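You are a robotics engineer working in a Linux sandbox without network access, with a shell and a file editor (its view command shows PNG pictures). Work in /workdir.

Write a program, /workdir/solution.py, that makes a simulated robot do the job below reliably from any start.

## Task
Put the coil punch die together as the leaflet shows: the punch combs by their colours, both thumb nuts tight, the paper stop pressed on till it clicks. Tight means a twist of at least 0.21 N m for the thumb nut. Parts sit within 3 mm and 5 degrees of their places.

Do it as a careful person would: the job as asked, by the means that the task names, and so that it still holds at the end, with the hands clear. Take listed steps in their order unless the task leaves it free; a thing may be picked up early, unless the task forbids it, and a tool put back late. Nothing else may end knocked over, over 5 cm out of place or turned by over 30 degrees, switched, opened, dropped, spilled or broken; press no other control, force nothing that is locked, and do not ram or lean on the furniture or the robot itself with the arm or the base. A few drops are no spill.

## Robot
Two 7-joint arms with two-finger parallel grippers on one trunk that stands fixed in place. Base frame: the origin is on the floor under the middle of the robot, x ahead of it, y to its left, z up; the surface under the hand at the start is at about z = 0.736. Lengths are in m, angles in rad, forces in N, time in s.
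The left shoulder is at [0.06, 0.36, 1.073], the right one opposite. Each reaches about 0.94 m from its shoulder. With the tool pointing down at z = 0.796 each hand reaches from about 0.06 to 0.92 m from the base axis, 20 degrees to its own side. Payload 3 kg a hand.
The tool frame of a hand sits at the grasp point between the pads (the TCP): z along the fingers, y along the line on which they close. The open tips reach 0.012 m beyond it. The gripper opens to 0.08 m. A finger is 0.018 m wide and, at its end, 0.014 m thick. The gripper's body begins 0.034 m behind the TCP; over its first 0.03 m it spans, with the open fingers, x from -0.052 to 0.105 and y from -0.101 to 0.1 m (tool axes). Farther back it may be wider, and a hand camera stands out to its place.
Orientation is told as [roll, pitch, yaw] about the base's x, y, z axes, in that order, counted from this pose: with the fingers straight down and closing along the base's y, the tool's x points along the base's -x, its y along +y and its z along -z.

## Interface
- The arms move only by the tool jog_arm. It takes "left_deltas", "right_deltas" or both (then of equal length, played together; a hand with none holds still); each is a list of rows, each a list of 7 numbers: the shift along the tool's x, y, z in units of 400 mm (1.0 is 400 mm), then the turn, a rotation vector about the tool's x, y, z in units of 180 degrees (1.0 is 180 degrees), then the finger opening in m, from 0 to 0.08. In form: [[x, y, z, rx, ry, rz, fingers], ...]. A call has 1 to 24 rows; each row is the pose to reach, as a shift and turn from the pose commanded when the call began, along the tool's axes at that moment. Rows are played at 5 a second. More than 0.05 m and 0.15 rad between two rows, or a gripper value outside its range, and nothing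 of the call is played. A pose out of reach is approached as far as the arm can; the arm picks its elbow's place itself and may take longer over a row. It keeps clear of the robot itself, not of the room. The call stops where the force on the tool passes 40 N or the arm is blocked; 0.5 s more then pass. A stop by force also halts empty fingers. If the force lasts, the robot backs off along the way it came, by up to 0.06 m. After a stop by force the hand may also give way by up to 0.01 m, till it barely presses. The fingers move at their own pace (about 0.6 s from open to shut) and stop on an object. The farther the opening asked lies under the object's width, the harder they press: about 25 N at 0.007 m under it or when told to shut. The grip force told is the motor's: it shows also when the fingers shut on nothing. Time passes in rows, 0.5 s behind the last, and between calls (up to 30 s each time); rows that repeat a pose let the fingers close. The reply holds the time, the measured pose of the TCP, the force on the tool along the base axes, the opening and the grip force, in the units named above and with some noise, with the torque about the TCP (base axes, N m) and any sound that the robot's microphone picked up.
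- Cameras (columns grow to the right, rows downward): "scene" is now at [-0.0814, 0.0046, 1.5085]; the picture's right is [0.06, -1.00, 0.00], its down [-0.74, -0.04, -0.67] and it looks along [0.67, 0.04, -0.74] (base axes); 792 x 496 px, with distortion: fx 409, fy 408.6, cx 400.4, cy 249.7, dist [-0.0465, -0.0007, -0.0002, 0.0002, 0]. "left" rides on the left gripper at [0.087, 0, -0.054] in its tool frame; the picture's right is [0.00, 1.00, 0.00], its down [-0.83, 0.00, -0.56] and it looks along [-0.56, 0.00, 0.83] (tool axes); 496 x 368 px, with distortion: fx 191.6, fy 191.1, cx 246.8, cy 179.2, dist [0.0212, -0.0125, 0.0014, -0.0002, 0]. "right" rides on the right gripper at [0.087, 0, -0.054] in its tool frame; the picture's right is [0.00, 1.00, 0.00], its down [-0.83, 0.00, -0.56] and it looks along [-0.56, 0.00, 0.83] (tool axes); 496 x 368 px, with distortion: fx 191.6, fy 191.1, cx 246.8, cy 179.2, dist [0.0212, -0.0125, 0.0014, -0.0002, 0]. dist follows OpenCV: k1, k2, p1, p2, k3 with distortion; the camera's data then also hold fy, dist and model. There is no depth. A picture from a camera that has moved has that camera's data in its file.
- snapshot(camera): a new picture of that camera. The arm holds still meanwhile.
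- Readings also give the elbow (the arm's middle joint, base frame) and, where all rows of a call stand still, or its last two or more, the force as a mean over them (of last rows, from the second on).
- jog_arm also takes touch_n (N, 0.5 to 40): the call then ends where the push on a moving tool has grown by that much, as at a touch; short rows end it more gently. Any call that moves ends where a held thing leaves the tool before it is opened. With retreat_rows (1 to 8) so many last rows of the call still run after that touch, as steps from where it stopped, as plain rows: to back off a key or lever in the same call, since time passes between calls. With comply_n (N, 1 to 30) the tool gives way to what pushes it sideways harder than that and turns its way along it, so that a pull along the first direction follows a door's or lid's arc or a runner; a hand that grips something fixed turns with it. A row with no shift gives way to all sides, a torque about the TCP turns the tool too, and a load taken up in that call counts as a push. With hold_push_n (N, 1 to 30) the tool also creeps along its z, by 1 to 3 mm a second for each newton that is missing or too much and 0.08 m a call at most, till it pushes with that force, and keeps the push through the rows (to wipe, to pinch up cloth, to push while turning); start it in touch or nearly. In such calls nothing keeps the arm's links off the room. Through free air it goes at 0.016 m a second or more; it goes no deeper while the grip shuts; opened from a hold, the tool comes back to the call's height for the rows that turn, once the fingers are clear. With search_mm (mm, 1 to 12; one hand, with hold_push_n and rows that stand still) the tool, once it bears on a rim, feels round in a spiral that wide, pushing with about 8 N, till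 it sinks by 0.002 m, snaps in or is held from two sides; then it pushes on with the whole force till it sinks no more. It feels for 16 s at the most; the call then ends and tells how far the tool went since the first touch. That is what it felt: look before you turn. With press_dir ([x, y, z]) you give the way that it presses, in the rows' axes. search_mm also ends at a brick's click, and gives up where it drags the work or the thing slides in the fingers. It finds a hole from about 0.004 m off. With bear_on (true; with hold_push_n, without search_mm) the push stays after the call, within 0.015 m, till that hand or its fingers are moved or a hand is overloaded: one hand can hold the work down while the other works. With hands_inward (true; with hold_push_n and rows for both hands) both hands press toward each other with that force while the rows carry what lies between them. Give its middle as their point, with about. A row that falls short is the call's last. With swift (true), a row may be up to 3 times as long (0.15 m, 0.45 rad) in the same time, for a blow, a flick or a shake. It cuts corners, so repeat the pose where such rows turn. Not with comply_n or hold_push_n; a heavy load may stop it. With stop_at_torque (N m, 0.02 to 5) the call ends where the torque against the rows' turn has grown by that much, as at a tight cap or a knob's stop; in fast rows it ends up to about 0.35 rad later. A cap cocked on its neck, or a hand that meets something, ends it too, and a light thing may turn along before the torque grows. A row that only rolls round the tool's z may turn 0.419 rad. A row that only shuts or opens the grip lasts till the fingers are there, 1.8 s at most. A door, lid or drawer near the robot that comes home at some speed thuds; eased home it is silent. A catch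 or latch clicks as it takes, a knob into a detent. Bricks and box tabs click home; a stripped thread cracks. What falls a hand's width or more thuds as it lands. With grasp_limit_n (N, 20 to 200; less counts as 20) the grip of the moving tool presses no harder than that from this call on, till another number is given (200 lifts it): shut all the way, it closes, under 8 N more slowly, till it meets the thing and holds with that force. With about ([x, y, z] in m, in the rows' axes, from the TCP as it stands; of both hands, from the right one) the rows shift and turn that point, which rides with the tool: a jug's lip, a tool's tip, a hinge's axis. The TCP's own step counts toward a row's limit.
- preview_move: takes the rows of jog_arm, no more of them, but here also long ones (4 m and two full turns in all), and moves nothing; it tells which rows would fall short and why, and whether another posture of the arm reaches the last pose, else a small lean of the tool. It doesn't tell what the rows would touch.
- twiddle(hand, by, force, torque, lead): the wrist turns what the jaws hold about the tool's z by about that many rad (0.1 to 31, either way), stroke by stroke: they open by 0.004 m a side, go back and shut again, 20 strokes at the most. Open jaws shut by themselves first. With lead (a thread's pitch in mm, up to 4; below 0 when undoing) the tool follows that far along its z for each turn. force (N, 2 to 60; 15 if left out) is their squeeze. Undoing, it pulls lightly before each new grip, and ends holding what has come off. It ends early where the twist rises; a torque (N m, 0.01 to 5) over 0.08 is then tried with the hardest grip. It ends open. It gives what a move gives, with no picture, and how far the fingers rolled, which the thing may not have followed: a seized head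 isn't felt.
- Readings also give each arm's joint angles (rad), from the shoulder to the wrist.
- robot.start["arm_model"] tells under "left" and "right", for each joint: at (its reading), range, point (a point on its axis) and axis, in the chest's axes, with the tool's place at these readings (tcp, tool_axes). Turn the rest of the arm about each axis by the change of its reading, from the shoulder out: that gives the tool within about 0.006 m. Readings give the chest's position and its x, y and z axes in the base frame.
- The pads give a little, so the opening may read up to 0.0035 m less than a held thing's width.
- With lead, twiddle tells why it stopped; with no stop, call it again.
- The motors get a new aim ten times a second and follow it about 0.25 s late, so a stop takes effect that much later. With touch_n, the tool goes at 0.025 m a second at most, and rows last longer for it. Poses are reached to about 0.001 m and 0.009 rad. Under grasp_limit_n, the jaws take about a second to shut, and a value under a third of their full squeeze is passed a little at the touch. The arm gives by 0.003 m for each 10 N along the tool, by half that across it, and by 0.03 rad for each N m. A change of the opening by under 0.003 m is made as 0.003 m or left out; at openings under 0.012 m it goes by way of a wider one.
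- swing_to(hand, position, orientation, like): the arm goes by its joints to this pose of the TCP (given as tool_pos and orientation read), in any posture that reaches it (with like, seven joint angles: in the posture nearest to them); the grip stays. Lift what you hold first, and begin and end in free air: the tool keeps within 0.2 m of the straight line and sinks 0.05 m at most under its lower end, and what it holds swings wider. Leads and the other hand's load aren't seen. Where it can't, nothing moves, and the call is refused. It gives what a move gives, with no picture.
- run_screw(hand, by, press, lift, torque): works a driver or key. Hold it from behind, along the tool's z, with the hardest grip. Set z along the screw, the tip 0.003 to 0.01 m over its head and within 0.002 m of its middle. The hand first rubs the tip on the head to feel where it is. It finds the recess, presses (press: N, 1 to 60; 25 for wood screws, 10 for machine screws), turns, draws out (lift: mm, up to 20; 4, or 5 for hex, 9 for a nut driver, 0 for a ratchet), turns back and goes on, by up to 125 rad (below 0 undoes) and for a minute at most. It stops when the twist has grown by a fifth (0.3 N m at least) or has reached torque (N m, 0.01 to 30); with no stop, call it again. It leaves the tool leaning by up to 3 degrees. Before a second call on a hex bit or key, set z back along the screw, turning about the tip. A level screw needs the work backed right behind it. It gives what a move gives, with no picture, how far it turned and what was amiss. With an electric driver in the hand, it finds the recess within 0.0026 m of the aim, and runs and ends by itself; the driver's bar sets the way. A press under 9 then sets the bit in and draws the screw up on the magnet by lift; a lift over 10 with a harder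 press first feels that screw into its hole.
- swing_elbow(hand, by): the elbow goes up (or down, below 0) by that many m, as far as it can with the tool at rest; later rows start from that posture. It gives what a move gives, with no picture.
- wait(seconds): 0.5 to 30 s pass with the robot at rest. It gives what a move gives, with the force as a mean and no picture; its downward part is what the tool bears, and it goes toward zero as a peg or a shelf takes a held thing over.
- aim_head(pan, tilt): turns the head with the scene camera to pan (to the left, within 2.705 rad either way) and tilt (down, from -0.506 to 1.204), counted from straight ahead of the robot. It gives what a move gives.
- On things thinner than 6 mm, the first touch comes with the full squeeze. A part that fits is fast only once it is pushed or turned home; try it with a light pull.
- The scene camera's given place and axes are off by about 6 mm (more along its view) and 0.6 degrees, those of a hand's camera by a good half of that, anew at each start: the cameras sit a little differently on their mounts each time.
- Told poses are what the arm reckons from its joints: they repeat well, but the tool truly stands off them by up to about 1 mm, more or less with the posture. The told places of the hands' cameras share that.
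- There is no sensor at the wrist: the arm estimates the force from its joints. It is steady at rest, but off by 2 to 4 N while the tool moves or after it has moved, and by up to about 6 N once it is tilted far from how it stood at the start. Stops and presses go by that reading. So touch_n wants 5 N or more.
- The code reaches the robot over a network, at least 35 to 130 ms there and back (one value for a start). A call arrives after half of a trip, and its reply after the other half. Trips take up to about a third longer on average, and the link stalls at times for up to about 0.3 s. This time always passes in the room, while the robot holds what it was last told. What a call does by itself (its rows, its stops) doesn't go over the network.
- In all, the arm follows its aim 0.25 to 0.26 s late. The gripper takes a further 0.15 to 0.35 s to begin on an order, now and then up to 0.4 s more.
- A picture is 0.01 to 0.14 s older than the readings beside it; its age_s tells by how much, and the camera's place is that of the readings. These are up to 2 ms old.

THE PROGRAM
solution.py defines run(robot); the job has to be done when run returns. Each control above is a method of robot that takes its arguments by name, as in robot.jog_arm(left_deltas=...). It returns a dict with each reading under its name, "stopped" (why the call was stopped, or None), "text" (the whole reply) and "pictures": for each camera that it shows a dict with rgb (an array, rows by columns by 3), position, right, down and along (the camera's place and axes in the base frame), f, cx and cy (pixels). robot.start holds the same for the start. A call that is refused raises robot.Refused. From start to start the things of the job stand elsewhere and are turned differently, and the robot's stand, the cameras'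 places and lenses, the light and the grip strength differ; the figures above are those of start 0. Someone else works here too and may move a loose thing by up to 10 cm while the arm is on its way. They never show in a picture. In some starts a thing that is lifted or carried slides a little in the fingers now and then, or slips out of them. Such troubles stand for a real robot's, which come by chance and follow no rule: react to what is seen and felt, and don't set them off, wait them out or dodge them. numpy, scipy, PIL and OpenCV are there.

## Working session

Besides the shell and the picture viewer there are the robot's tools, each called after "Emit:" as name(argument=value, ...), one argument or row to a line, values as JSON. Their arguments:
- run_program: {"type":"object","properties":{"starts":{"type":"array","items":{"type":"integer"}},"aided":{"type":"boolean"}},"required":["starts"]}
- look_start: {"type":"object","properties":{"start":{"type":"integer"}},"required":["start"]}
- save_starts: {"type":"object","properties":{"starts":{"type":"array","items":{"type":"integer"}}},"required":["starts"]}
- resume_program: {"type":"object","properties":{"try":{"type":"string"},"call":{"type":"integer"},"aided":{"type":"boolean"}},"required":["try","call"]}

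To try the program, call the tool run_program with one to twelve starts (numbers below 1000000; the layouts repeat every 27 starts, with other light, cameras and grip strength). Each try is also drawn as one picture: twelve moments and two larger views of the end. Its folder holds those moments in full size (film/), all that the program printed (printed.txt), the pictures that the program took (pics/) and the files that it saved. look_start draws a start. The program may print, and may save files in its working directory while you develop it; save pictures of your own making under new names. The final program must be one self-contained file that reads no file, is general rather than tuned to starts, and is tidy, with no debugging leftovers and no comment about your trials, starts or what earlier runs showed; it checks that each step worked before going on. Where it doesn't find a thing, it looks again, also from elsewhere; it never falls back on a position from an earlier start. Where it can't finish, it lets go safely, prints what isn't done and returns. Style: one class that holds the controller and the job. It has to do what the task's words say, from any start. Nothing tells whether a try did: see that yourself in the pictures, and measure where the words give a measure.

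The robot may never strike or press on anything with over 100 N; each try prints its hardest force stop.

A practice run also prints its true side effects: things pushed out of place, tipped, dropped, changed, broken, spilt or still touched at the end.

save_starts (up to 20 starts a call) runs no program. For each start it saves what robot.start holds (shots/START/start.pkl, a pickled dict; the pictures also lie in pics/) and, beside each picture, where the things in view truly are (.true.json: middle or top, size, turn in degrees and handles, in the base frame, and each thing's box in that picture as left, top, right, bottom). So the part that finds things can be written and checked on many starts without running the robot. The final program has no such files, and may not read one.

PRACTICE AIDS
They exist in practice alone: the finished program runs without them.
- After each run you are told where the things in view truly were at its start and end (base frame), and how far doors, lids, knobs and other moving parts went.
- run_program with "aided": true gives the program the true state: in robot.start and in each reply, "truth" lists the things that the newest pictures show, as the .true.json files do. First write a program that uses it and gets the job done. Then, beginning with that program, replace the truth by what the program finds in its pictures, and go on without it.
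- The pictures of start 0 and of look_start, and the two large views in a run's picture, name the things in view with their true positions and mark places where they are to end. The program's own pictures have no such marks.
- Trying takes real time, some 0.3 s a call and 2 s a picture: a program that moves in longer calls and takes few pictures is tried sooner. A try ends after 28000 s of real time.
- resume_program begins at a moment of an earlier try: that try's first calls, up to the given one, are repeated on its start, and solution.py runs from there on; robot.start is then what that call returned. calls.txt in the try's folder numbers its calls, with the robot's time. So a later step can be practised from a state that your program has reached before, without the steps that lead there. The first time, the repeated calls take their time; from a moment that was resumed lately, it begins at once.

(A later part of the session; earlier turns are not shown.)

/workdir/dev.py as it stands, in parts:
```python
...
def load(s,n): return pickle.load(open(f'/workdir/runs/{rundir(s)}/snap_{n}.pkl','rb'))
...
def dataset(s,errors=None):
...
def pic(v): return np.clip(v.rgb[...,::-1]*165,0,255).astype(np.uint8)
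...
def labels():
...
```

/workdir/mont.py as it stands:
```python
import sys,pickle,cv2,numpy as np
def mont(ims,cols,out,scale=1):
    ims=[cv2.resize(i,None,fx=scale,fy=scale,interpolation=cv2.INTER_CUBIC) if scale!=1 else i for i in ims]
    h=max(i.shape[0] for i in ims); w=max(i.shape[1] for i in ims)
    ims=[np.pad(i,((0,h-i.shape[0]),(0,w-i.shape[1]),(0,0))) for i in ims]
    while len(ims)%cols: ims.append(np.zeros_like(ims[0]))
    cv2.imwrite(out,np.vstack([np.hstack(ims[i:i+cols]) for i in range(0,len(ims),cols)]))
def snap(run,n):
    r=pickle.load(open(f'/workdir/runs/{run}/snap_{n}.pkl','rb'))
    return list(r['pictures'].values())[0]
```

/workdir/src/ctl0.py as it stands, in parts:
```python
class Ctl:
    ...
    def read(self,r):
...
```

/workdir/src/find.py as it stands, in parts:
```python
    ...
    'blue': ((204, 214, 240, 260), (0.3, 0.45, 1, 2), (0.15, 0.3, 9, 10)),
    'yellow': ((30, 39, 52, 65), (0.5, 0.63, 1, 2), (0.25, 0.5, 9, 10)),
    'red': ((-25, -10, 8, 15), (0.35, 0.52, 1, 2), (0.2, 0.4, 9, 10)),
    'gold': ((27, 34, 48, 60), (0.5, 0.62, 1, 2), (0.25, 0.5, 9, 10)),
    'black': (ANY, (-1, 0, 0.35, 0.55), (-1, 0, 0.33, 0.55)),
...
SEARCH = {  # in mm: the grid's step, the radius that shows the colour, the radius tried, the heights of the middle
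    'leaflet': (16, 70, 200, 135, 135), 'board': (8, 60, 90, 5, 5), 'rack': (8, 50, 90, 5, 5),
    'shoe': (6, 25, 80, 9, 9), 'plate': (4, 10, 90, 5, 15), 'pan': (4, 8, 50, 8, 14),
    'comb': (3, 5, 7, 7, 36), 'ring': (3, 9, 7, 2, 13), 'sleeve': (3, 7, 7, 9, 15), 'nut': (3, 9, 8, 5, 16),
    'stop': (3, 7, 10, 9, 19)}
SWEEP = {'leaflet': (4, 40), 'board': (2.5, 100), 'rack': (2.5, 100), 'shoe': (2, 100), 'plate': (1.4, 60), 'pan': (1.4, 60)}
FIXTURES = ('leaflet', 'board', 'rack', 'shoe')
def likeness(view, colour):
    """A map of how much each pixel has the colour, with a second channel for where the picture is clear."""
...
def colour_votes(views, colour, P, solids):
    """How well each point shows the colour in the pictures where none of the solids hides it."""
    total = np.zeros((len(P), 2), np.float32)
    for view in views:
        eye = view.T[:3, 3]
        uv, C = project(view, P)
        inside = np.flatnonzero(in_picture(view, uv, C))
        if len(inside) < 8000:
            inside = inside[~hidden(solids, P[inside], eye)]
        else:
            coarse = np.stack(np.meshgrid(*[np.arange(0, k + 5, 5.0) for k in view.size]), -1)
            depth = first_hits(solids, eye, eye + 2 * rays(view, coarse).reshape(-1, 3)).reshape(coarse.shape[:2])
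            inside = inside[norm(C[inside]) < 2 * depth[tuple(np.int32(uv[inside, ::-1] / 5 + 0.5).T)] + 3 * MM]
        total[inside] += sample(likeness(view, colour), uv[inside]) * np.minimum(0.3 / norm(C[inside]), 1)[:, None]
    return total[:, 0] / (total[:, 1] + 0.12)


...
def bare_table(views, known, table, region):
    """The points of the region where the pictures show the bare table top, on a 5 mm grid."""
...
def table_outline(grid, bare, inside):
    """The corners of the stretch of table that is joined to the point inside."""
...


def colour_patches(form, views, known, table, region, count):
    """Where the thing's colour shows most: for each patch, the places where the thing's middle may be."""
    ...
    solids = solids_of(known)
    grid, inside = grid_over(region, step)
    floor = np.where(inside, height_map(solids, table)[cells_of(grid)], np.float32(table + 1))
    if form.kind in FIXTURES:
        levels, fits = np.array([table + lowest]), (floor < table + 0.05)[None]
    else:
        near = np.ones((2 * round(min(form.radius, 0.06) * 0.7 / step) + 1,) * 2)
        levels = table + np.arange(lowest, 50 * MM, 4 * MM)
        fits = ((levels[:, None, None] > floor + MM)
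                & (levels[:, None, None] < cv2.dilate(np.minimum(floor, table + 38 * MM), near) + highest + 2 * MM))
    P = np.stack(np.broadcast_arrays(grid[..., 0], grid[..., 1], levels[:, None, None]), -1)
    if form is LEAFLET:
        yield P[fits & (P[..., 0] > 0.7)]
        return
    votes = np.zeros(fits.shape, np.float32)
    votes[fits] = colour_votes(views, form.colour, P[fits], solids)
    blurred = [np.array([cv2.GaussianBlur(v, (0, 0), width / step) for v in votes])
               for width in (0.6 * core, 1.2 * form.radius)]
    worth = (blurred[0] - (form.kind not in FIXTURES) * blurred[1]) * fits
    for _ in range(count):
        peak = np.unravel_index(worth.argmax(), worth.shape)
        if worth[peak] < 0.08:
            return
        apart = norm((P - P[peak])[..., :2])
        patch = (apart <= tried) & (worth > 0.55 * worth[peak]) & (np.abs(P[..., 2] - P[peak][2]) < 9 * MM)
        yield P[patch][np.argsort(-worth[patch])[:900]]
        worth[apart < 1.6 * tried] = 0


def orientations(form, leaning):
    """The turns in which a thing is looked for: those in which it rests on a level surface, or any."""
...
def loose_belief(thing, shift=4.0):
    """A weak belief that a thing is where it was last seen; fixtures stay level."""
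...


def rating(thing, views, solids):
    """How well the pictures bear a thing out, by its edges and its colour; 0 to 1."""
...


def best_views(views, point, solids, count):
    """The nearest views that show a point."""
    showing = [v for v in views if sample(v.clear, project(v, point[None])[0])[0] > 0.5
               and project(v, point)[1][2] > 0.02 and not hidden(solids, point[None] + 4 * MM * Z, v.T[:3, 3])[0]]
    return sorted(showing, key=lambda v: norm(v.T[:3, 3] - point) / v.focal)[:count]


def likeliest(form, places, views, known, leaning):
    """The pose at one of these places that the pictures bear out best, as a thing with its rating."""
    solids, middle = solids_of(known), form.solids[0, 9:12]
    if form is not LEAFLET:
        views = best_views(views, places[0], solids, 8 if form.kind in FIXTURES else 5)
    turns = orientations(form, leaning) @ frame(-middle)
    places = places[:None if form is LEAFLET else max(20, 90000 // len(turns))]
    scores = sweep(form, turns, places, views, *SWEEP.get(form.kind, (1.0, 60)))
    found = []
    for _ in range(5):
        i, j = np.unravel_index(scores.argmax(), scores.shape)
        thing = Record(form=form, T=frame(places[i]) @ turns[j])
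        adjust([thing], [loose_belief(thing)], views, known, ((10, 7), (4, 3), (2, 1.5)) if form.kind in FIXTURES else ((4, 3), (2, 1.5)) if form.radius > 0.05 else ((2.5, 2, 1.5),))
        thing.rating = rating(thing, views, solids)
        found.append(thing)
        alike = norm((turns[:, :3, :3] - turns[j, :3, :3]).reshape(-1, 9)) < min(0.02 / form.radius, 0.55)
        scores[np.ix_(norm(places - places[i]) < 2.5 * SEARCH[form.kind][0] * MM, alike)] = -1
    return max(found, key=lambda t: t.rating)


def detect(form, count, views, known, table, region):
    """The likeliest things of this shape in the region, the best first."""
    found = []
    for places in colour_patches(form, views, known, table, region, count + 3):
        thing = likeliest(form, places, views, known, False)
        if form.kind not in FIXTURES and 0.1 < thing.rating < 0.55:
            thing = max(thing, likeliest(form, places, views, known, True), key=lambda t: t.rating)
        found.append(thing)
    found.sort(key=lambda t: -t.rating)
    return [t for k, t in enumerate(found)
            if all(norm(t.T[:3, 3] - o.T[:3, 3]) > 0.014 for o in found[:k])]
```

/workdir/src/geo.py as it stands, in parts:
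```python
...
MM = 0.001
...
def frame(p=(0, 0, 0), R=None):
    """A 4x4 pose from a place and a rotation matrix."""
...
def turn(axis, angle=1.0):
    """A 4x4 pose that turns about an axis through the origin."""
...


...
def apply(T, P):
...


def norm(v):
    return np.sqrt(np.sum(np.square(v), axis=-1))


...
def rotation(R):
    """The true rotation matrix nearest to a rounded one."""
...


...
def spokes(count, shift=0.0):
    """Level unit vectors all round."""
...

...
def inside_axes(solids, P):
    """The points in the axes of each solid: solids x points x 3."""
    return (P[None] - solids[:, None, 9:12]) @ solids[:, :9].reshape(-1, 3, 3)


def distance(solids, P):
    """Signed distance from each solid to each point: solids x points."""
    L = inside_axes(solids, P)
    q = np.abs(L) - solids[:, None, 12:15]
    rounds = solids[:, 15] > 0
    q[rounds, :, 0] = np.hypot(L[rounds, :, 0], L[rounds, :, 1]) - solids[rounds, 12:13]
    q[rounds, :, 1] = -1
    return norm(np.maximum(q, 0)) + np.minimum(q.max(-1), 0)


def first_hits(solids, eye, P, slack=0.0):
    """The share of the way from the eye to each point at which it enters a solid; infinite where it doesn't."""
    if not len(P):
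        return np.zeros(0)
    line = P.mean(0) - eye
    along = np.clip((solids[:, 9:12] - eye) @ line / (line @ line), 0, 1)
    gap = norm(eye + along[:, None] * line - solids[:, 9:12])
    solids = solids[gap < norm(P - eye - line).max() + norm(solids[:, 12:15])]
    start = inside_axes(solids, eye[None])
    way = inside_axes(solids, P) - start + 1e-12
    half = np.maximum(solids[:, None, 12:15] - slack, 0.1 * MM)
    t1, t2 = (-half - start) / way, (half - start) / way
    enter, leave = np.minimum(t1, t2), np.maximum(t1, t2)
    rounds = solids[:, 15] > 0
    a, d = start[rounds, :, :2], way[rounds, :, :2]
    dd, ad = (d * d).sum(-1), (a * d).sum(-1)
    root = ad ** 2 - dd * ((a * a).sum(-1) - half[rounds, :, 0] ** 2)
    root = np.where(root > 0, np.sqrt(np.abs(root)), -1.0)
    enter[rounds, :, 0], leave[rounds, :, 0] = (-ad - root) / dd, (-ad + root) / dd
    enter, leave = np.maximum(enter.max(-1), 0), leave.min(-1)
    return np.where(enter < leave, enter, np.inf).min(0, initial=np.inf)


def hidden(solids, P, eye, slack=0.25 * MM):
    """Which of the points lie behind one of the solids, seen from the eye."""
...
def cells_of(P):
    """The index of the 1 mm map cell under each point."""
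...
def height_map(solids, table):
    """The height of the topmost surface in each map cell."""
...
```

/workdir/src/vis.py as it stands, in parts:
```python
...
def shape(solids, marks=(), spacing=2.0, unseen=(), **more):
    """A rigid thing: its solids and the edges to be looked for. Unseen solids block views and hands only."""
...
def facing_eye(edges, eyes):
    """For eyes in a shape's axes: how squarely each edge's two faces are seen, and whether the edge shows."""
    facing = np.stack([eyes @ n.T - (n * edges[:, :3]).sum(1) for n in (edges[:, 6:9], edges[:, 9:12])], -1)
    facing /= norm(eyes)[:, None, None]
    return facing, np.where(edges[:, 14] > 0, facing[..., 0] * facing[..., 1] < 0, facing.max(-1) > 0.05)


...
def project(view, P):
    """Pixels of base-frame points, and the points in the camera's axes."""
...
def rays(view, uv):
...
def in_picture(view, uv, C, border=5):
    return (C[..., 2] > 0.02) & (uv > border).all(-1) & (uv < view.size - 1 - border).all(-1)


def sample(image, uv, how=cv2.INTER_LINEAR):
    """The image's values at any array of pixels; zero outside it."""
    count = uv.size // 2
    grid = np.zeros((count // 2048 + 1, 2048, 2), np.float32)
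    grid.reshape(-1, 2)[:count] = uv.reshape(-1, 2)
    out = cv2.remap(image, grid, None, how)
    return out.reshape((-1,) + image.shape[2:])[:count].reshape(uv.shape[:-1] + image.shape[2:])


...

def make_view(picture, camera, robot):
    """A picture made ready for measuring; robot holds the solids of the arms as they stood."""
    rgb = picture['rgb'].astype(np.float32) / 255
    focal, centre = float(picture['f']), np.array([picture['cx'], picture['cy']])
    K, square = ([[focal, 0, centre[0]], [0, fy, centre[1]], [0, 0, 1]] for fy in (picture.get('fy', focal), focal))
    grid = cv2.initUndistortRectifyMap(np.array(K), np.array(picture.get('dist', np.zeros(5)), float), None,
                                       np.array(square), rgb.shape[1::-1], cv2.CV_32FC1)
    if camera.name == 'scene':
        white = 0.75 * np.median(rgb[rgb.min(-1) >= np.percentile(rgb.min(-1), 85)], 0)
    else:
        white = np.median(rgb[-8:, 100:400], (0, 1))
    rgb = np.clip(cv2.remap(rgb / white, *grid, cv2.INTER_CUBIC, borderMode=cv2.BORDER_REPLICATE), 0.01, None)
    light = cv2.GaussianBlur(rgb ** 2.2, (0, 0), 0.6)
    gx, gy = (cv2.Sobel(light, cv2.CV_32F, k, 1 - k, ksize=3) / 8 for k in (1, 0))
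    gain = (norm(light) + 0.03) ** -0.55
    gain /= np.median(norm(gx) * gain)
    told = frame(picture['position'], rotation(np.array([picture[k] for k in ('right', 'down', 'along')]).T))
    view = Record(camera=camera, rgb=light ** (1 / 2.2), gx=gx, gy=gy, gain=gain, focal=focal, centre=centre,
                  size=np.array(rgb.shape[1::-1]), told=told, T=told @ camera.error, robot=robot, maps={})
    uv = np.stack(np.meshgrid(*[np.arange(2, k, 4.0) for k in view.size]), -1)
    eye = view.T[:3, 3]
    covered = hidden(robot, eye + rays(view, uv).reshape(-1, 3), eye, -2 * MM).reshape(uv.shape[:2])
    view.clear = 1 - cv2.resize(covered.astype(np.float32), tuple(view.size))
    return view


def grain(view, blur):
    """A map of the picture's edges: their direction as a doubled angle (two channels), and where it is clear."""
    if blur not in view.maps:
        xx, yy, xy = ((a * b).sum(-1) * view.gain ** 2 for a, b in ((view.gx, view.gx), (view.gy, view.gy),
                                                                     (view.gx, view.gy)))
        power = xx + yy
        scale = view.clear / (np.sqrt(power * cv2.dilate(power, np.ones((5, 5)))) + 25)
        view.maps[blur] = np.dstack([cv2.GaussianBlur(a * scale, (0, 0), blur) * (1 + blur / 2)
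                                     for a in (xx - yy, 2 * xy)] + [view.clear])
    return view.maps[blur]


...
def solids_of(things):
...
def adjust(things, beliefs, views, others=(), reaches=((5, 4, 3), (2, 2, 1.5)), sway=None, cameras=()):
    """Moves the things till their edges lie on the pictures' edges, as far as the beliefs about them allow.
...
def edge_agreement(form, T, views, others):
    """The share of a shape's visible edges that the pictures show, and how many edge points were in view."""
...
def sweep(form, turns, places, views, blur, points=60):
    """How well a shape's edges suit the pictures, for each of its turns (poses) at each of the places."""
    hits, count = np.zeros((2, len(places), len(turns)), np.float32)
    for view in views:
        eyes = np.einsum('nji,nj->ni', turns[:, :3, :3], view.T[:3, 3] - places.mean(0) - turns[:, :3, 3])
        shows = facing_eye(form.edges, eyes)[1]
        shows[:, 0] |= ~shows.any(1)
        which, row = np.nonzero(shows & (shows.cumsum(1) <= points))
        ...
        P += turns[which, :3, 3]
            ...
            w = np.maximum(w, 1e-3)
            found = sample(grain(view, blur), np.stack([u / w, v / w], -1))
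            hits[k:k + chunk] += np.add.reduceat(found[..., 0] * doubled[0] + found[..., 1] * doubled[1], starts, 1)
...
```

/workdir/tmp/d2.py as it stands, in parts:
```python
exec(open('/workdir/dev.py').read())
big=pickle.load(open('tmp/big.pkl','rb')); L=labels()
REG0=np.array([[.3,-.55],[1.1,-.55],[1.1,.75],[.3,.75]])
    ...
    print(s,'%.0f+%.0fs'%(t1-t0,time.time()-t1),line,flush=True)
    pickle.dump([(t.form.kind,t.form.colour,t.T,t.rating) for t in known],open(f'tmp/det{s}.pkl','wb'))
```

View /workdir/tmp/a.png

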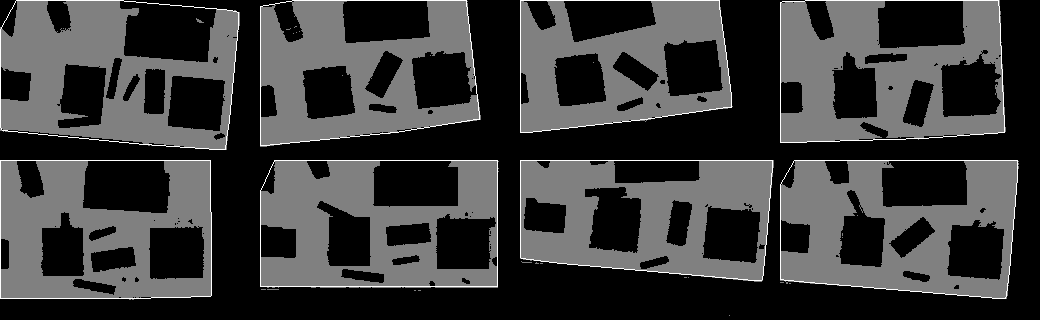

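```bash
cd /workdir && python - <<'EOF'
s=open('src/geo.py').read()
s=s.replace("    return np.sqrt(np.sum(np.square(v), axis=-1))","    return np.sqrt(np.einsum('...i,...i->...', v, v))")
s=s.replace('''    """The points in the axes of each solid: solids x points x 3."""
    return (P[None] - solids[:, None, 9:12]) @ solids[:, :9].reshape(-1, 3, 3)''','''    """The points in the axes of each solid: 3 x solids x points."""
    axes = solids[:, :9].reshape(-1, 3, 3).transpose(2, 0, 1)
    return axes @ P.T - (axes * solids[:, 9:12]).sum(-1, keepdims=True)''')
s=s.replace('''    q = np.abs(L) - solids[:, None, 12:15]
    rounds = solids[:, 15] > 0
    q[rounds, :, 0] = np.hypot(L[rounds, :, 0], L[rounds, :, 1]) - solids[rounds, 12:13]
    q[rounds, :, 1] = -1
    return norm(np.maximum(q, 0)) + np.minimum(q.max(-1), 0)''','''    q = np.abs(L) - solids[:, 12:15].T[..., None]
    rounds = solids[:, 15] > 0
    q[0, rounds] = np.hypot(L[0, rounds], L[1, rounds]) - solids[rounds, 12:13]
    q[1, rounds] = -1
    return np.sqrt((np.maximum(q, 0) ** 2).sum(0)) + np.minimum(q.max(0), 0)''')
s=s.replace("half = np.maximum(solids[:, None, 12:15] - slack, 0.1 * MM)","half = np.maximum(solids[:, 12:15].T[..., None] - slack, 0.1 * MM)")
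s=s.replace('''    a, d = start[rounds, :, :2], way[rounds, :, :2]
    dd, ad = (d * d).sum(-1), (a * d).sum(-1)
    root = ad ** 2 - dd * ((a * a).sum(-1) - half[rounds, :, 0] ** 2)''','''    a, d = start[:2, rounds], way[:2, rounds]
    dd, ad = (d * d).sum(0), (a * d).sum(0)
    root = ad ** 2 - dd * ((a * a).sum(0) - half[0, rounds] ** 2)''')
s=s.replace("enter[rounds, :, 0], leave[rounds, :, 0] =","enter[0, rounds], leave[0, rounds] =").replace("np.maximum(enter.max(-1), 0), leave.min(-1)","np.maximum(enter.max(0), 0), leave.min(0)")
open('src/geo.py','w').write(s)
s=open('src/vis.py').read()
s=s.replace("facing.max(-1) > 0.05)","np.maximum(*facing.T).T > 0.05)")
s=s.replace("    return (C[..., 2] > 0.02) & (uv > border).all(-1) & (uv < view.size - 1 - border).all(-1)",
"    within = (uv > border) & (uv < view.size - 1 - border)\n    return (C[..., 2] > 0.02) & within[..., 0] & within[..., 1]")
s=s.replace("""    grid = np.zeros((count // 2048 + 1, 2048, 2), np.float32)""","""    width = 64 if count < 100000 else 4096
    grid = np.zeros((count // width + 1, width, 2), np.float32)""")
s=s.replace("""[2 * xy)] + [view.clear])""","XX")
s=s.replace("""for a in (xx - yy, 2 * xy)] + [view.clear])""","""for a in (xx - yy, 2 * xy)] + [view.clear])""")
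s=s.replace("np.stack([u / w, v / w], -1))","np.stack([u / w, v / w], -1), cv2.INTER_NEAREST)")
open('src/vis.py','w').write(s)
s=open('src/find.py').read()
s=s.replace("'plate': (4, 10, 90, 5, 15), 'pan': (4, 8, 50, 8, 14)","'plate': (4, 14, 115, 5, 15), 'pan': (4, 10, 75, 8, 14)")
s=s.replace("(form.kind not in FIXTURES) * blurred[1]","(form.radius < 0.05) * blurred[1]")
s=s.replace("worth[apart < 1.6 * tried] = 0","worth[apart < max(tried, 1.6 * min(tried, 0.01))] = 0")
a=s.index("def likeliest("); b=s.index("def detect(")
s=s[:a]+'''def look_alikes(form):
    """Steps from a pose to others that are easily mistaken for it."""
    quarter = [turn(Z, k * np.pi / 2) for k in (1, 2, 3)]
    over = [turn(axis, k * np.pi / 2) for axis in (X, Y) for k in (1, -1)] + [turn(X, np.pi)]
    slid = {'plate': X * 6.2, 'pan': X * 5, 'leaflet': Y * 105}.get(form.kind)
    if slid is not None:
        return [frame(k * slid * MM) for k in (-2, -1, 1, 2)]
    if form.kind == 'comb':
        return quarter[:1] + over + [a @ quarter[0] for a in over]
    return {'shoe': quarter[1:2], 'board': quarter, 'rack': quarter[:1], 'sleeve': over[:3:2], 'ring': []}.get(form.kind, over)


def fitted(form, T, views, known):
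    """A thing fitted to the pictures from this pose on, with its rating."""
    thing = Record(form=form, T=T)
    reaches = ((10, 7), (4, 3), (2, 1.5)) if form.kind in FIXTURES else ((4, 3), (2, 1.5))
    adjust([thing], [loose_belief(thing)], views, known, reaches if form.radius > 0.05 else ((3, 2, 1.5),))
    thing.rating = rating(thing, views, solids_of(known))
    return thing


def best_rated(things):
    return max(things, key=lambda t: t.rating)


def likeliest(form, places, views, known, leaning):
    """The pose at one of these places that the pictures bear out best, as a thing with its rating."""
    turns = orientations(form, leaning) @ frame(-form.solids[0, 9:12])
    if form is not LEAFLET:
        views = best_views(views, places[0], solids_of(known), 8 if form.kind in FIXTURES else 5)
        places = places[:max(20, 90000 // len(turns))]
    scores = sweep(form, turns, places, views, *SWEEP.get(form.kind, (1.0, 60)))
    found = []
    for _ in range(4):
        i, j = np.unravel_index(scores.argmax(), scores.shape)
        found.append(fitted(form, frame(places[i]) @ turns[j], views, known))
        alike = norm((turns[:, :3, :3] - turns[j, :3, :3]).reshape(-1, 9)) < min(0.02 / form.radius, 0.55)
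        scores[np.ix_(norm(places - places[i]) < 2.5 * SEARCH[form.kind][0] * MM, alike)] = -1
    best = best_rated(found)
    if best.rating < 0.15:
        return best
    return best_rated([best] + [fitted(form, best.T @ step, views, known) for step in look_alikes(form)])


'''+s[b:]
s=s.replace("thing = max(thing, likeliest(form, places, views, known, True), key=lambda t: t.rating)","thing = best_rated([thing, likeliest(form, places, views, known, True)])")
s=s.replace("""        found.append(thing)
    found.sort""","""        found.append(thing)
        if sum(t.rating > 0.55 for t in found) >= count:
            break
    found.sort""")
open('src/find.py','w').write(s)
EOF
cat > tmp/d3.py <<'EOF'
exec(open('/workdir/dev.py').read())
big=pickle.load(open('tmp/big.pkl','rb')); L=labels(); ims=[]
for spec in sys.argv[1:]:
    s,kind,col=spec.split(','); s=int(s)
    V,_=dataset(s,big[s]['E']); fix=[Record(form=f,T=big[s]['T'][f.kind]) for f in(SHOE,BOARD,RACK)]
    for t in L[s]:
        if t.form.kind==kind and t.form.colour==col:
            vs=best_views(list(V.values()),t.T[:3,3],solids_of(fix),5)
            print(s,kind,t.T[:3,3],'rating %.2f'%rating(t,vs,solids_of(fix)),'edge %.2f'%t.a,'vote',colour_votes(list(V.values()),col,apply(t.T,np.array([[0,0,0],[.008,0,0],[-.008,0,0]])),solids_of(fix)))
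            row=[]
            for v in vs[:4]:
                c=project(v,t.T[:3,3])[0]; g=c+np.stack(np.meshgrid(*[np.linspace(-22,22,90)]*2),-1)
                row+=[sample(pic(v),g),np.uint8(np.repeat(sample(likeness(v,col),g)[...,:1],3,2)*255)]
            ims.append(np.hstack(row))
mont(ims,2,'tmp/a.png')
EOF
export OMP_NUM_THREADS=1; python tmp/d3.py 5,comb,yellow 5,ring,gold 5,nut,steel 3,nut,steel 1,ring,gold 0,nut,steel 2,comb,blue
```

```text
5 comb [ 0.825 -0.286  0.773] rating 0.34 edge 0.60 vote [0.324 0.331 0.382]
5 comb [ 0.763 -0.316  0.788] rating 0.43 edge 0.67 vote [0.367 0.474 0.377]
5 ring [ 0.616 -0.201  0.753] rating 0.72 edge 0.84 vote [0.117 0.525 0.603]
5 ring [ 0.683 -0.171  0.763] rating 0.00 edge 0.66 vote [0.    0.406 0.572]Traceback (most recent call last):
  File "/workdir/tmp/d3.py", line 14, in <module>
    ims.append(np.hstack(row))
               ~~~~~~~~~^^^^^
    return _nx.concatenate(arrs, 1, dtype=dtype, casting=casting)
           ~~~~~~~~~~~~~~~^^^^^^^^^^^^^^^^^^^^^^^^^^^^^^^^^^^^^^^
ValueError: need at least one array to concatenate
```

View /workdir/tmp/a.png

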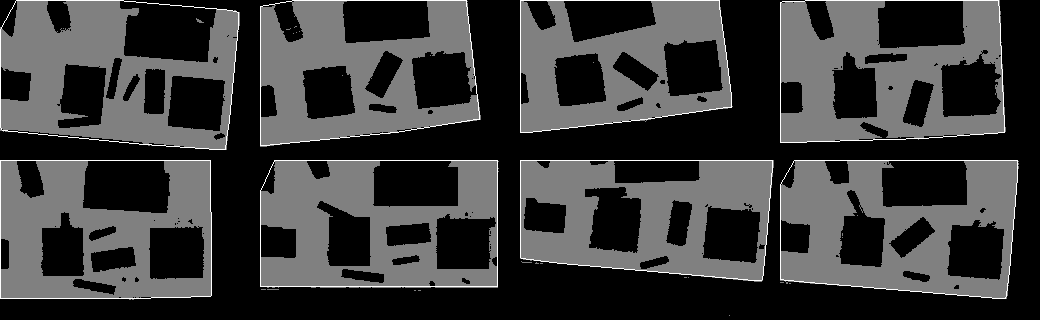

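```bash
cd /workdir && python - <<'EOF'
s=open('src/find.py').read()
a=s.index("def best_views("); b=s.index("def look_alikes(")
s=s[:a]+'''def best_views(views, point, solids, count):
    """The views that show most of what lies round a point."""
    around, worth = point + 8 * MM * spokes(6) + 3 * MM * Z, []
    for view in views:
        uv, C = project(view, around)
        shown = sample(view.clear, uv) * in_picture(view, uv, C) * ~hidden(solids, around, view.T[:3, 3])
        worth.append(shown.mean() * view.focal / norm(C[0]))
    return [views[k] for k in np.argsort(worth)[::-1][:count] if worth[k] > 0]


'''+s[b:]
s=s.replace("((levels[:, None, None] > floor + MM)","((levels[:, None, None] > cv2.erode(floor, np.ones((5, 5))) + MM)")
open('src/find.py','w').write(s)
EOF
export OMP_NUM_THREADS=1; python tmp/d3.py 5,comb,yellow 5,ring,gold 5,nut,steel 3,nut,steel 1,ring,gold 0,nut,steel 2,comb,blue
```

```text
5 comb [ 0.825 -0.286  0.773] rating 0.43 edge 0.60 vote [0.324 0.331 0.382]
5 comb [ 0.763 -0.316  0.788] rating 0.54 edge 0.67 vote [0.367 0.474 0.377]
5 ring [ 0.616 -0.201  0.753] rating 0.72 edge 0.84 vote [0.117 0.525 0.603]
5 ring [ 0.683 -0.171  0.763] rating 0.56 edge 0.66 vote [0.    0.406 0.572]
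5 nut [ 0.668 -0.288  0.76 ] rating 0.52 edge 0.78 vote [0.38  0.324 0.225]
5 nut [ 0.605 -0.319  0.76 ] rating 0.53 edge 0.78 vote [0.214 0.561 0.253]
3 nut [ 0.593 -0.171  0.756] rating 0.74 edge 0.75 vote [0.785 0.72  0.685]
3 nut [ 0.659 -0.315  0.756] rating 0.77 edge 0.73 vote [0.81  0.723 0.659]
1 ring [ 0.643 -0.069  0.743] rating 0.75 edge 0.73 vote [0.445 0.977 0.977]
1 ring [ 0.604 -0.13   0.749] rating 0.67 edge 0.75 vote [0.301 0.973 0.973]
0 nut [ 0.561 -0.258  0.755] rating 0.84 edge 0.83 vote [0.936 0.728 0.691]
0 nut [ 0.495 -0.292  0.755] rating 0.84 edge 0.87 vote [0.74  0.894 0.905]
2 comb [0.855 0.002 0.755] rating 0.66 edge 0.67 vote [0.795 0.957 0.921]
2 comb [ 0.862 -0.081  0.754] rating 0.61 edge 0.61 vote [0.78  0.876 0.614]
```

View /workdir/tmp/a.png

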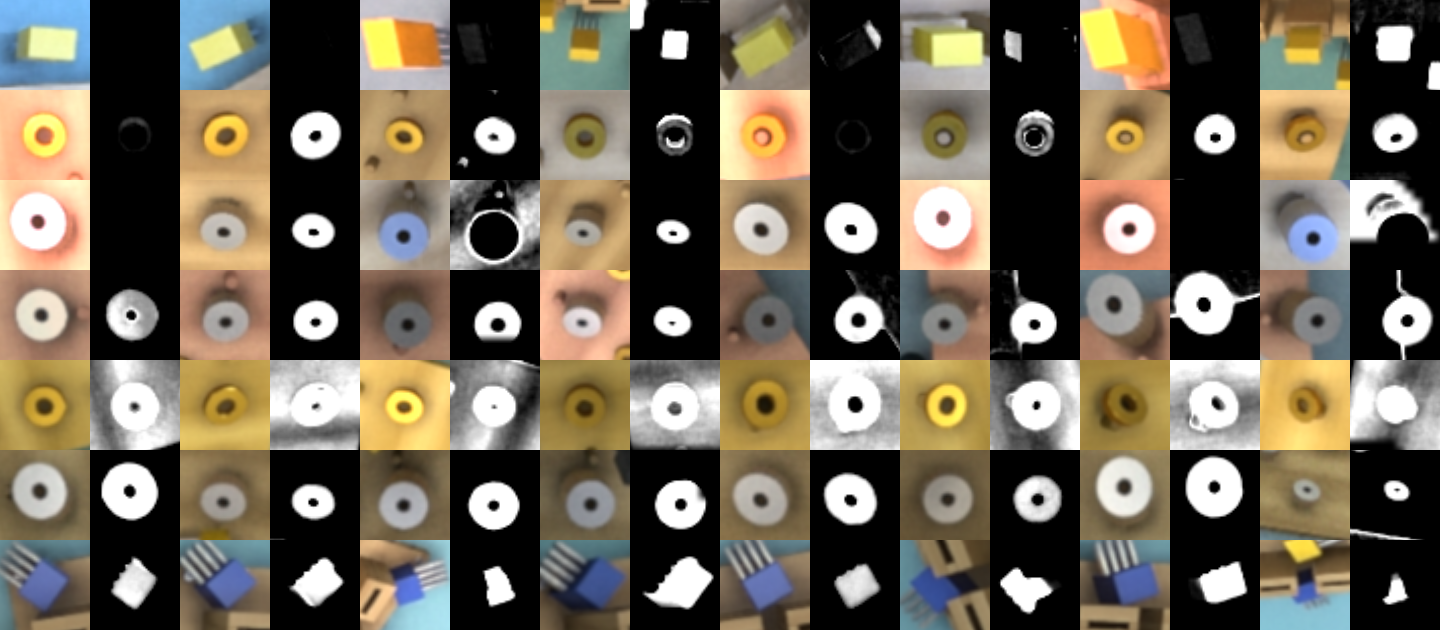

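```bash
cd /workdir && python - <<'EOF'
s=open('src/vis.py').read()
a=s.index("def make_view("); b=s.index("def grain(")
s=s[:a]+'''def pixel_grid(view, step):
    return np.stack(np.meshgrid(*[np.arange((step - 1) / 2, k, step) for k in view.size]), -1)


def make_view(picture, camera, robot):
    """A picture made ready for measuring; robot holds the solids of the arms as they stood."""
    rgb = picture['rgb'].astype(np.float32) / 255
    told = frame(picture['position'], rotation(np.array([picture[k] for k in ('right', 'down', 'along')]).T))
    view = Record(camera=camera, focal=float(picture['f']), centre=np.array([picture['cx'], picture['cy']]),
                  size=np.array(rgb.shape[1::-1]), told=told, T=told @ camera.error, robot=robot, maps={})
    lens, ideal = (np.array([[view.focal, 0, picture['cx']], [0, fy, picture['cy']], [0, 0, 1]])
                   for fy in (picture.get('fy', view.focal), view.focal))
    grid = cv2.initUndistortRectifyMap(lens, np.array(picture.get('dist', np.zeros(5)), float), None, ideal,
                                       tuple(view.size), cv2.CV_32FC1)
    rgb = np.clip(cv2.remap(rgb, *grid, cv2.INTER_CUBIC, borderMode=cv2.BORDER_REPLICATE), 0.005, None)
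    uv, eye = pixel_grid(view, 4), view.T[:3, 3]
    covered = hidden(robot, eye + rays(view, uv).reshape(-1, 3), eye, -1.5 * MM).reshape(uv.shape[:2])
    view.clear = 1 - cv2.resize(np.float32(covered), tuple(view.size))
    if camera.name == 'scene':
        white = 0.75 * np.median(rgb[rgb.min(-1) >= np.percentile(rgb.min(-1), 85)], 0)
    else:
        hand = rgb[cv2.erode(1 - view.clear, np.ones((15, 15))) > 0.9]
        white = np.median(hand[hand.min(-1) >= np.median(hand.min(-1))], 0)
    light = cv2.GaussianBlur((rgb / white) ** 2.2, (0, 0), 0.6)
    view.rgb = light ** (1 / 2.2)
    view.gx, view.gy = (cv2.Sobel(light, cv2.CV_32F, k, 1 - k, ksize=3) / 8 for k in (1, 0))
    view.gain = (norm(light) + 0.03) ** -0.55
    view.gain /= np.median(norm(view.gx) * view.gain)
    return view


'''+s[b:]
open('src/vis.py','w').write(s)
s=open('src/find.py').read()
s=s.replace("""            coarse = np.stack(np.meshgrid(*[np.arange(0, k + 5, 5.0) for k in view.size]), -1)
""","""            coarse = pixel_grid(view, 4)
""").replace("np.int32(uv[inside, ::-1] / 5 + 0.5)","np.int32(uv[inside, ::-1] / 4 + 0.125)")
s=s.replace("'yellow': ((30, 39, 52, 65), (0.5, 0.63, 1, 2)","'yellow': ((30, 39, 52, 65), (0.45, 0.75, 1, 2)")
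s=s.replace("'gold': ((27, 34, 48, 60), (0.5, 0.62, 1, 2)","'gold': ((27, 34, 48, 60), (0.45, 0.75, 1, 2)")
open('src/find.py','w').write(s)
EOF
export OMP_NUM_THREADS=1; python tmp/c2.py; python tmp/c3.py | cut -c1-66;  time (python tmp/d2.py 0 > tmp/o0 & python tmp/d2.py 1 >tmp/o1; wait); cat tmp/o0 tmp/o1
```

```text
shoe green     H  136  147  157 S   24   34   48 V   34   63   97 
board wood     H   20   31   40 S   34   42   55 V   48   94  142 
leaflet white  H   23   44  181 S    4    9   35 V   46   99  148 
pan orange     H   15   20   25 S   53   70   85 V   44   77  124 
comb blue      H  214  222  230 S   34   58   69 V   41   80  119 
comb yellow    H   38   43   47 S   53   71   85 V   59  105  159 
comb red       H   -3    3   12 S   46   68   80 V   51   96  146 
ring gold      H   35   39   43 S   62   70   79 V   58   99  167 
sleeve black   H   22  194  245 S    2   15   37 V   10   24   42 
nut steel      H    4   32  237 S    1    6   42 V   52   94  158 
table          H  155  180  200 S   17   23   32 V   70   96  135 
rack wood      H   18   30   38 S   34   43   54 V   42   87  138 
plate steel    H  -17   29  238 S    0    4   32 V   70  108  156 
plate slate    H   22  229  260 S    5   13   28 V   22   44   80 
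plate gold     H   34   39   45 S   56   65   74 V   56  103  168 
0 6+15s  | stop 0.61 | nut steel 98mm 104deg r0.33
2 5+14s  | leaflet 211 1 r0.65 | rack 20 0 r0.24 | pan orange 2mm 9deg r0.63 | comb blue 0mm 93deg r0.39 | comb yellow 1mm 8deg r0.58 | sleeve black 683mm 82deg r0.25 | stop 0.58 | nut steel 427mm 97deg r0.32
4 3+14s  | leaflet 9 1 r0.71 | stop 0.56
6 4+16s  | leaflet 211 1 r0.57 | rack 392 90 r0.20 | plate slate 11mm 13deg r0.31 | plate gold 20mm 27deg r0.28 | comb red 1mm 69deg r0.55 | ring gold 389mm 52deg r0.26 | stop 0.37 | nut steel 427mm 25deg r0.55
8 5+15s  | leaflet 108 1 r0.77 | comb red 1mm 83deg r0.56 | comb yellow 660mm 110deg r0.21 | ring gold 170mm 18deg r0.29 | ring gold 389mm 63deg r0.24 | stop 0.61
10 6+19s  | stop 0.59 | nut steel 385mm 122deg r0.42
12 6+15s  | leaflet 37 0 r0.71 | stop 0.55
14 4+15s  | leaflet 111 0 r0.73 | rack 0 0 r0.28 | sleeve black 682mm 50deg r0.41 | stop 0.38 | nut steel 10mm 35deg r0.31 | nut steel 335mm 122deg r0.29
16 5+19s  | leaflet 11 0 r0.67 | plate slate 19mm 1deg r0.53 | stop 0.53 | nut steel 312mm 40deg r0.28
18 5+12s  | leaflet 108 0 r0.74 | rack 0 0 r0.28 | comb blue 4mm 100deg r0.57 | stop 0.60 | nut steel 10mm 9deg r0.38
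20 6+19s  | leaflet 112 0 r0.66 | rack 33 87 r0.17 | comb blue 7mm 68deg r0.41 | comb yellow 207mm 76deg r0.25 | ring gold 7mm 35deg r0.22 | stop 0.63 | nut steel 352mm 93deg r0.29
22 4+18s  | leaflet 112 0 r0.75 | plate slate 12mm 0deg r0.43 | stop 0.31
24 4+14s  | stop 0.63
26 5+15s  | leaflet 111 0 r0.72 | rack 53 0 r0.23 | ring gold 564mm 60deg r0.33 | stop 0.69
1 6+16s  | rack 25 0 r0.23 | comb blue 2mm 10deg r0.57 | ring gold 192mm 65deg r0.27 | stop 0.67
3 4+18s  | stop 0.60 | nut steel 77mm 55deg r0.27
5 5+19s  | comb yellow 163mm 18deg r0.18 | stop 0.34
7 5+16s  | leaflet 211 2 r0.73 | rack 30 89 r0.19 | ring gold 493mm 59deg r0.31 | stop 0.58 | nut steel 710mm 86deg r0.40
9 6+20s  | leaflet 39 4 r0.72 | stop 0.56 | nut steel 60mm 72deg r0.33
11 5+16s  | leaflet 110 2 r0.74 | rack 0 0 r0.26 | comb yellow 13mm 87deg r0.28 | ring gold 103mm 52deg r0.27 | stop 0.59
13 5+14s  | leaflet 211 1 r0.58 | rack 0 0 r0.25 | comb yellow 2mm 89deg r0.56 | ring gold 196mm 89deg r0.22 | stop 0.63
15 4+16s  | stop 0.63 | nut steel 232mm 83deg r0.27
17 5+15s  | leaflet 112 0 r0.79 | rack 0 0 r0.30 | stop 0.55
19 4+14s  | rack 32 0 r0.30 | stop 0.67 | nut steel 70mm 85deg r0.28
21 5+20s  | plate slate 665mm 18deg r0.09 | comb blue 3mm 89deg r0.54 | sleeve black 365mm 38deg r0.20 | ring gold 563mm 30deg r0.26 | ring gold 86mm 85deg r0.23 | stop 0.52
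23 7+18s  | leaflet 112 1 r0.70 | stop 0.66
25 5+18s  | leaflet 111 1 r0.67 | rack 30 89 r0.18 | comb blue 3mm 93deg r0.59 | stop 0.38 | nut steel 334mm 87deg r0.28
real	4m52.848s
user	9m25.033s
sys	0m14.437s
```

```bash
cd /workdir && cat > tmp/d4.py <<'EOF'
exec(open('/workdir/dev.py').read())
big=pickle.load(open('tmp/big.pkl','rb')); L=labels()
ALL=[SHOE,LEAFLET,BOARD,RACK,DIE_PLATE,GUIDE_PLATE,TOP_BAR,PAN,*COMBS.values(),SLEEVE,RING,STOP,NUT]
def form(k,c): return [f for f in ALL if f.kind==k and f.colour==c][0]
REG0=np.array([[.3,-.55],[1.1,-.55],[1.1,.75],[.3,.75]]); ims=[]
for spec in sys.argv[1:]:
    s,kind,col=spec.split(','); s=int(s); f=form(kind,col)
    V,_=dataset(s,big[s]['E']); vs=list(V.values()); z=big[s]['T']['shoe'][2,3]
    det=[Record(form=form(k,c),T=T,rating=r) for k,c,T,r in pickle.load(open(f'tmp/det{s}.pkl','rb'))]
    known=det[:[i for i,t in enumerate(det) if t.form is f][0]]
    g,b=bare_table(vs,det[:4],z,REG0); REG=table_outline(g,b,det[0].T[:3,3])
    tr=[l.T for l in L[s] if l.form is f] or [big[s]['T'][kind]]
    out=[]
    for pl in colour_patches(f,vs,known,z,REG,12):
        d=min(norm(pl-apply(T,f.solids[0,9:12])).min() for T in tr)*1000
        out.append('*%d/%d'%(d,len(pl)) if d<20 else str((pl[0]*100).round().astype(int)).replace(' ',','))
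    print(spec,' '.join(out))
    for T in tr:
        bv=best_views(vs,T[:3,3],solids_of(known),5); t=Record(form=f,T=T)
        print('   ',T[:3,3],'edge %.2f rating %.2f refit %.2f'%(edge_agreement(f,T,bv,solids_of(known))[0],rating(t,bv,solids_of(known)),fitted(f,T,bv,known).rating))
    heights=height_map(solids_of(det),z); im=np.dstack([np.uint8(b)*90]*3); hh=heights[cells_of(g)]>z+.001; im[hh,2]=200; ims.append(cv2.resize(im[::-1,::-1],None,fx=1.4,fy=1.4))
mont(ims,4,'tmp/a.png')
EOF
export OMP_NUM_THREADS=1; python tmp/d4.py 14,rack,wood 7,rack,wood 0,nut,steel 3,nut,steel 19,nut,steel 8,ring,gold 21,plate,slate 11,comb,yellow
```

```text
14,rack,wood [72,71,75] *4/330 [69,31,75] [63,38,75] [65,46,75] [63,74,75] [74,49,75] [78,34,75] [65,65,75] [57,44,75] [57,31,75] [81,42,75]
    [0.683 0.388 0.747] edge 0.39 rating 0.28 refit 0.28
7,rack,wood [72,62,75] [73,72,75] *1/294 [76,34,75] [66,30,75] [102,,69,,75] [64,22,75] [61,38,75] [64,67,75] [70,40,75] [58,28,75] [65,57,75]
    [0.705 0.304 0.748] edge 0.43 rating 0.26 refit 0.26
0,nut,steel *1/65 [,62,-18,,76] [83,11,77] [,80,-18,,77] [80,-9,77] [,93,-26,,76] *1/84 [,80,-11,,77] [,91,-30,,78] [82,10,77] [83,10,78] [,93,-30,,76]
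    [ 0.561 -0.258  0.755] edge 0.84 rating 0.84 refit 0.83
    [ 0.495 -0.292  0.755] edge 0.84 rating 0.84 refit 0.83
3,nut,steel [87,,2,77] [87,-6,77] *2/63 [95,26,78] [,58,-32,,77] [100,,25,,78] [87,,0,77] [102,-16,,76] [93,26,79] [97,26,77] [89,-6,78] [,87,-15,,77]
    [ 0.593 -0.171  0.756] edge 0.74 rating 0.74 refit 0.74
    [ 0.659 -0.315  0.756] edge 0.77 rating 0.77 refit 0.76
19,nut,steel [,49,-18,,76] [,50,-19,,76] [75,,5,77] *1/59 [87,-9,77] [87,-7,76] *1/69 [75,,4,76] [74,-3,76] [,87,-11,,78] [86,26,78] [93,24,74]
    [ 0.558 -0.212  0.75 ] edge 0.83 rating 0.83 refit 0.84
    [ 0.469 -0.299  0.745] edge 0.48 rating 0.48 refit 0.48
8,ring,gold [,75,-30,,76] [68,35,77] [68,42,77] [67,24,77] [67,31,77] [,71,-23,,78] [71,35,77] [70,31,77] [71,39,77] *1/58 [69,24,77] *0/63
    [ 0.689 -0.14   0.747] edge 0.66 rating 0.65 refit 0.66
    [ 0.643 -0.175  0.747] edge 0.75 rating 0.70 refit 0.71
21,plate,slate [,66,-34,,74] [,52,-21,,79] [50,-7,79] [105,,-2,,74] *3/900 [,53,-34,,78] [49,,4,78] [48,16,79] [46,34,78] [105,,33,,78] [61,35,77] [,86,-12,,74]
    [0.603 0.405 0.768] edge 0.74 rating 0.63 refit 0.63
11,comb,yellow *2/62 *1/63 *7/39 *9/23 *11/16 *11/22 [53,-6,75] [67,-6,75] *15/18 [67,-8,75] [53,-7,74] [,71,-18,,75]
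    [ 0.785 -0.136  0.764] edge 0.60 rating 0.60 refit 0.60
    [ 0.688 -0.165  0.779] edge 0.57 rating 0.57 refit 0.58
```

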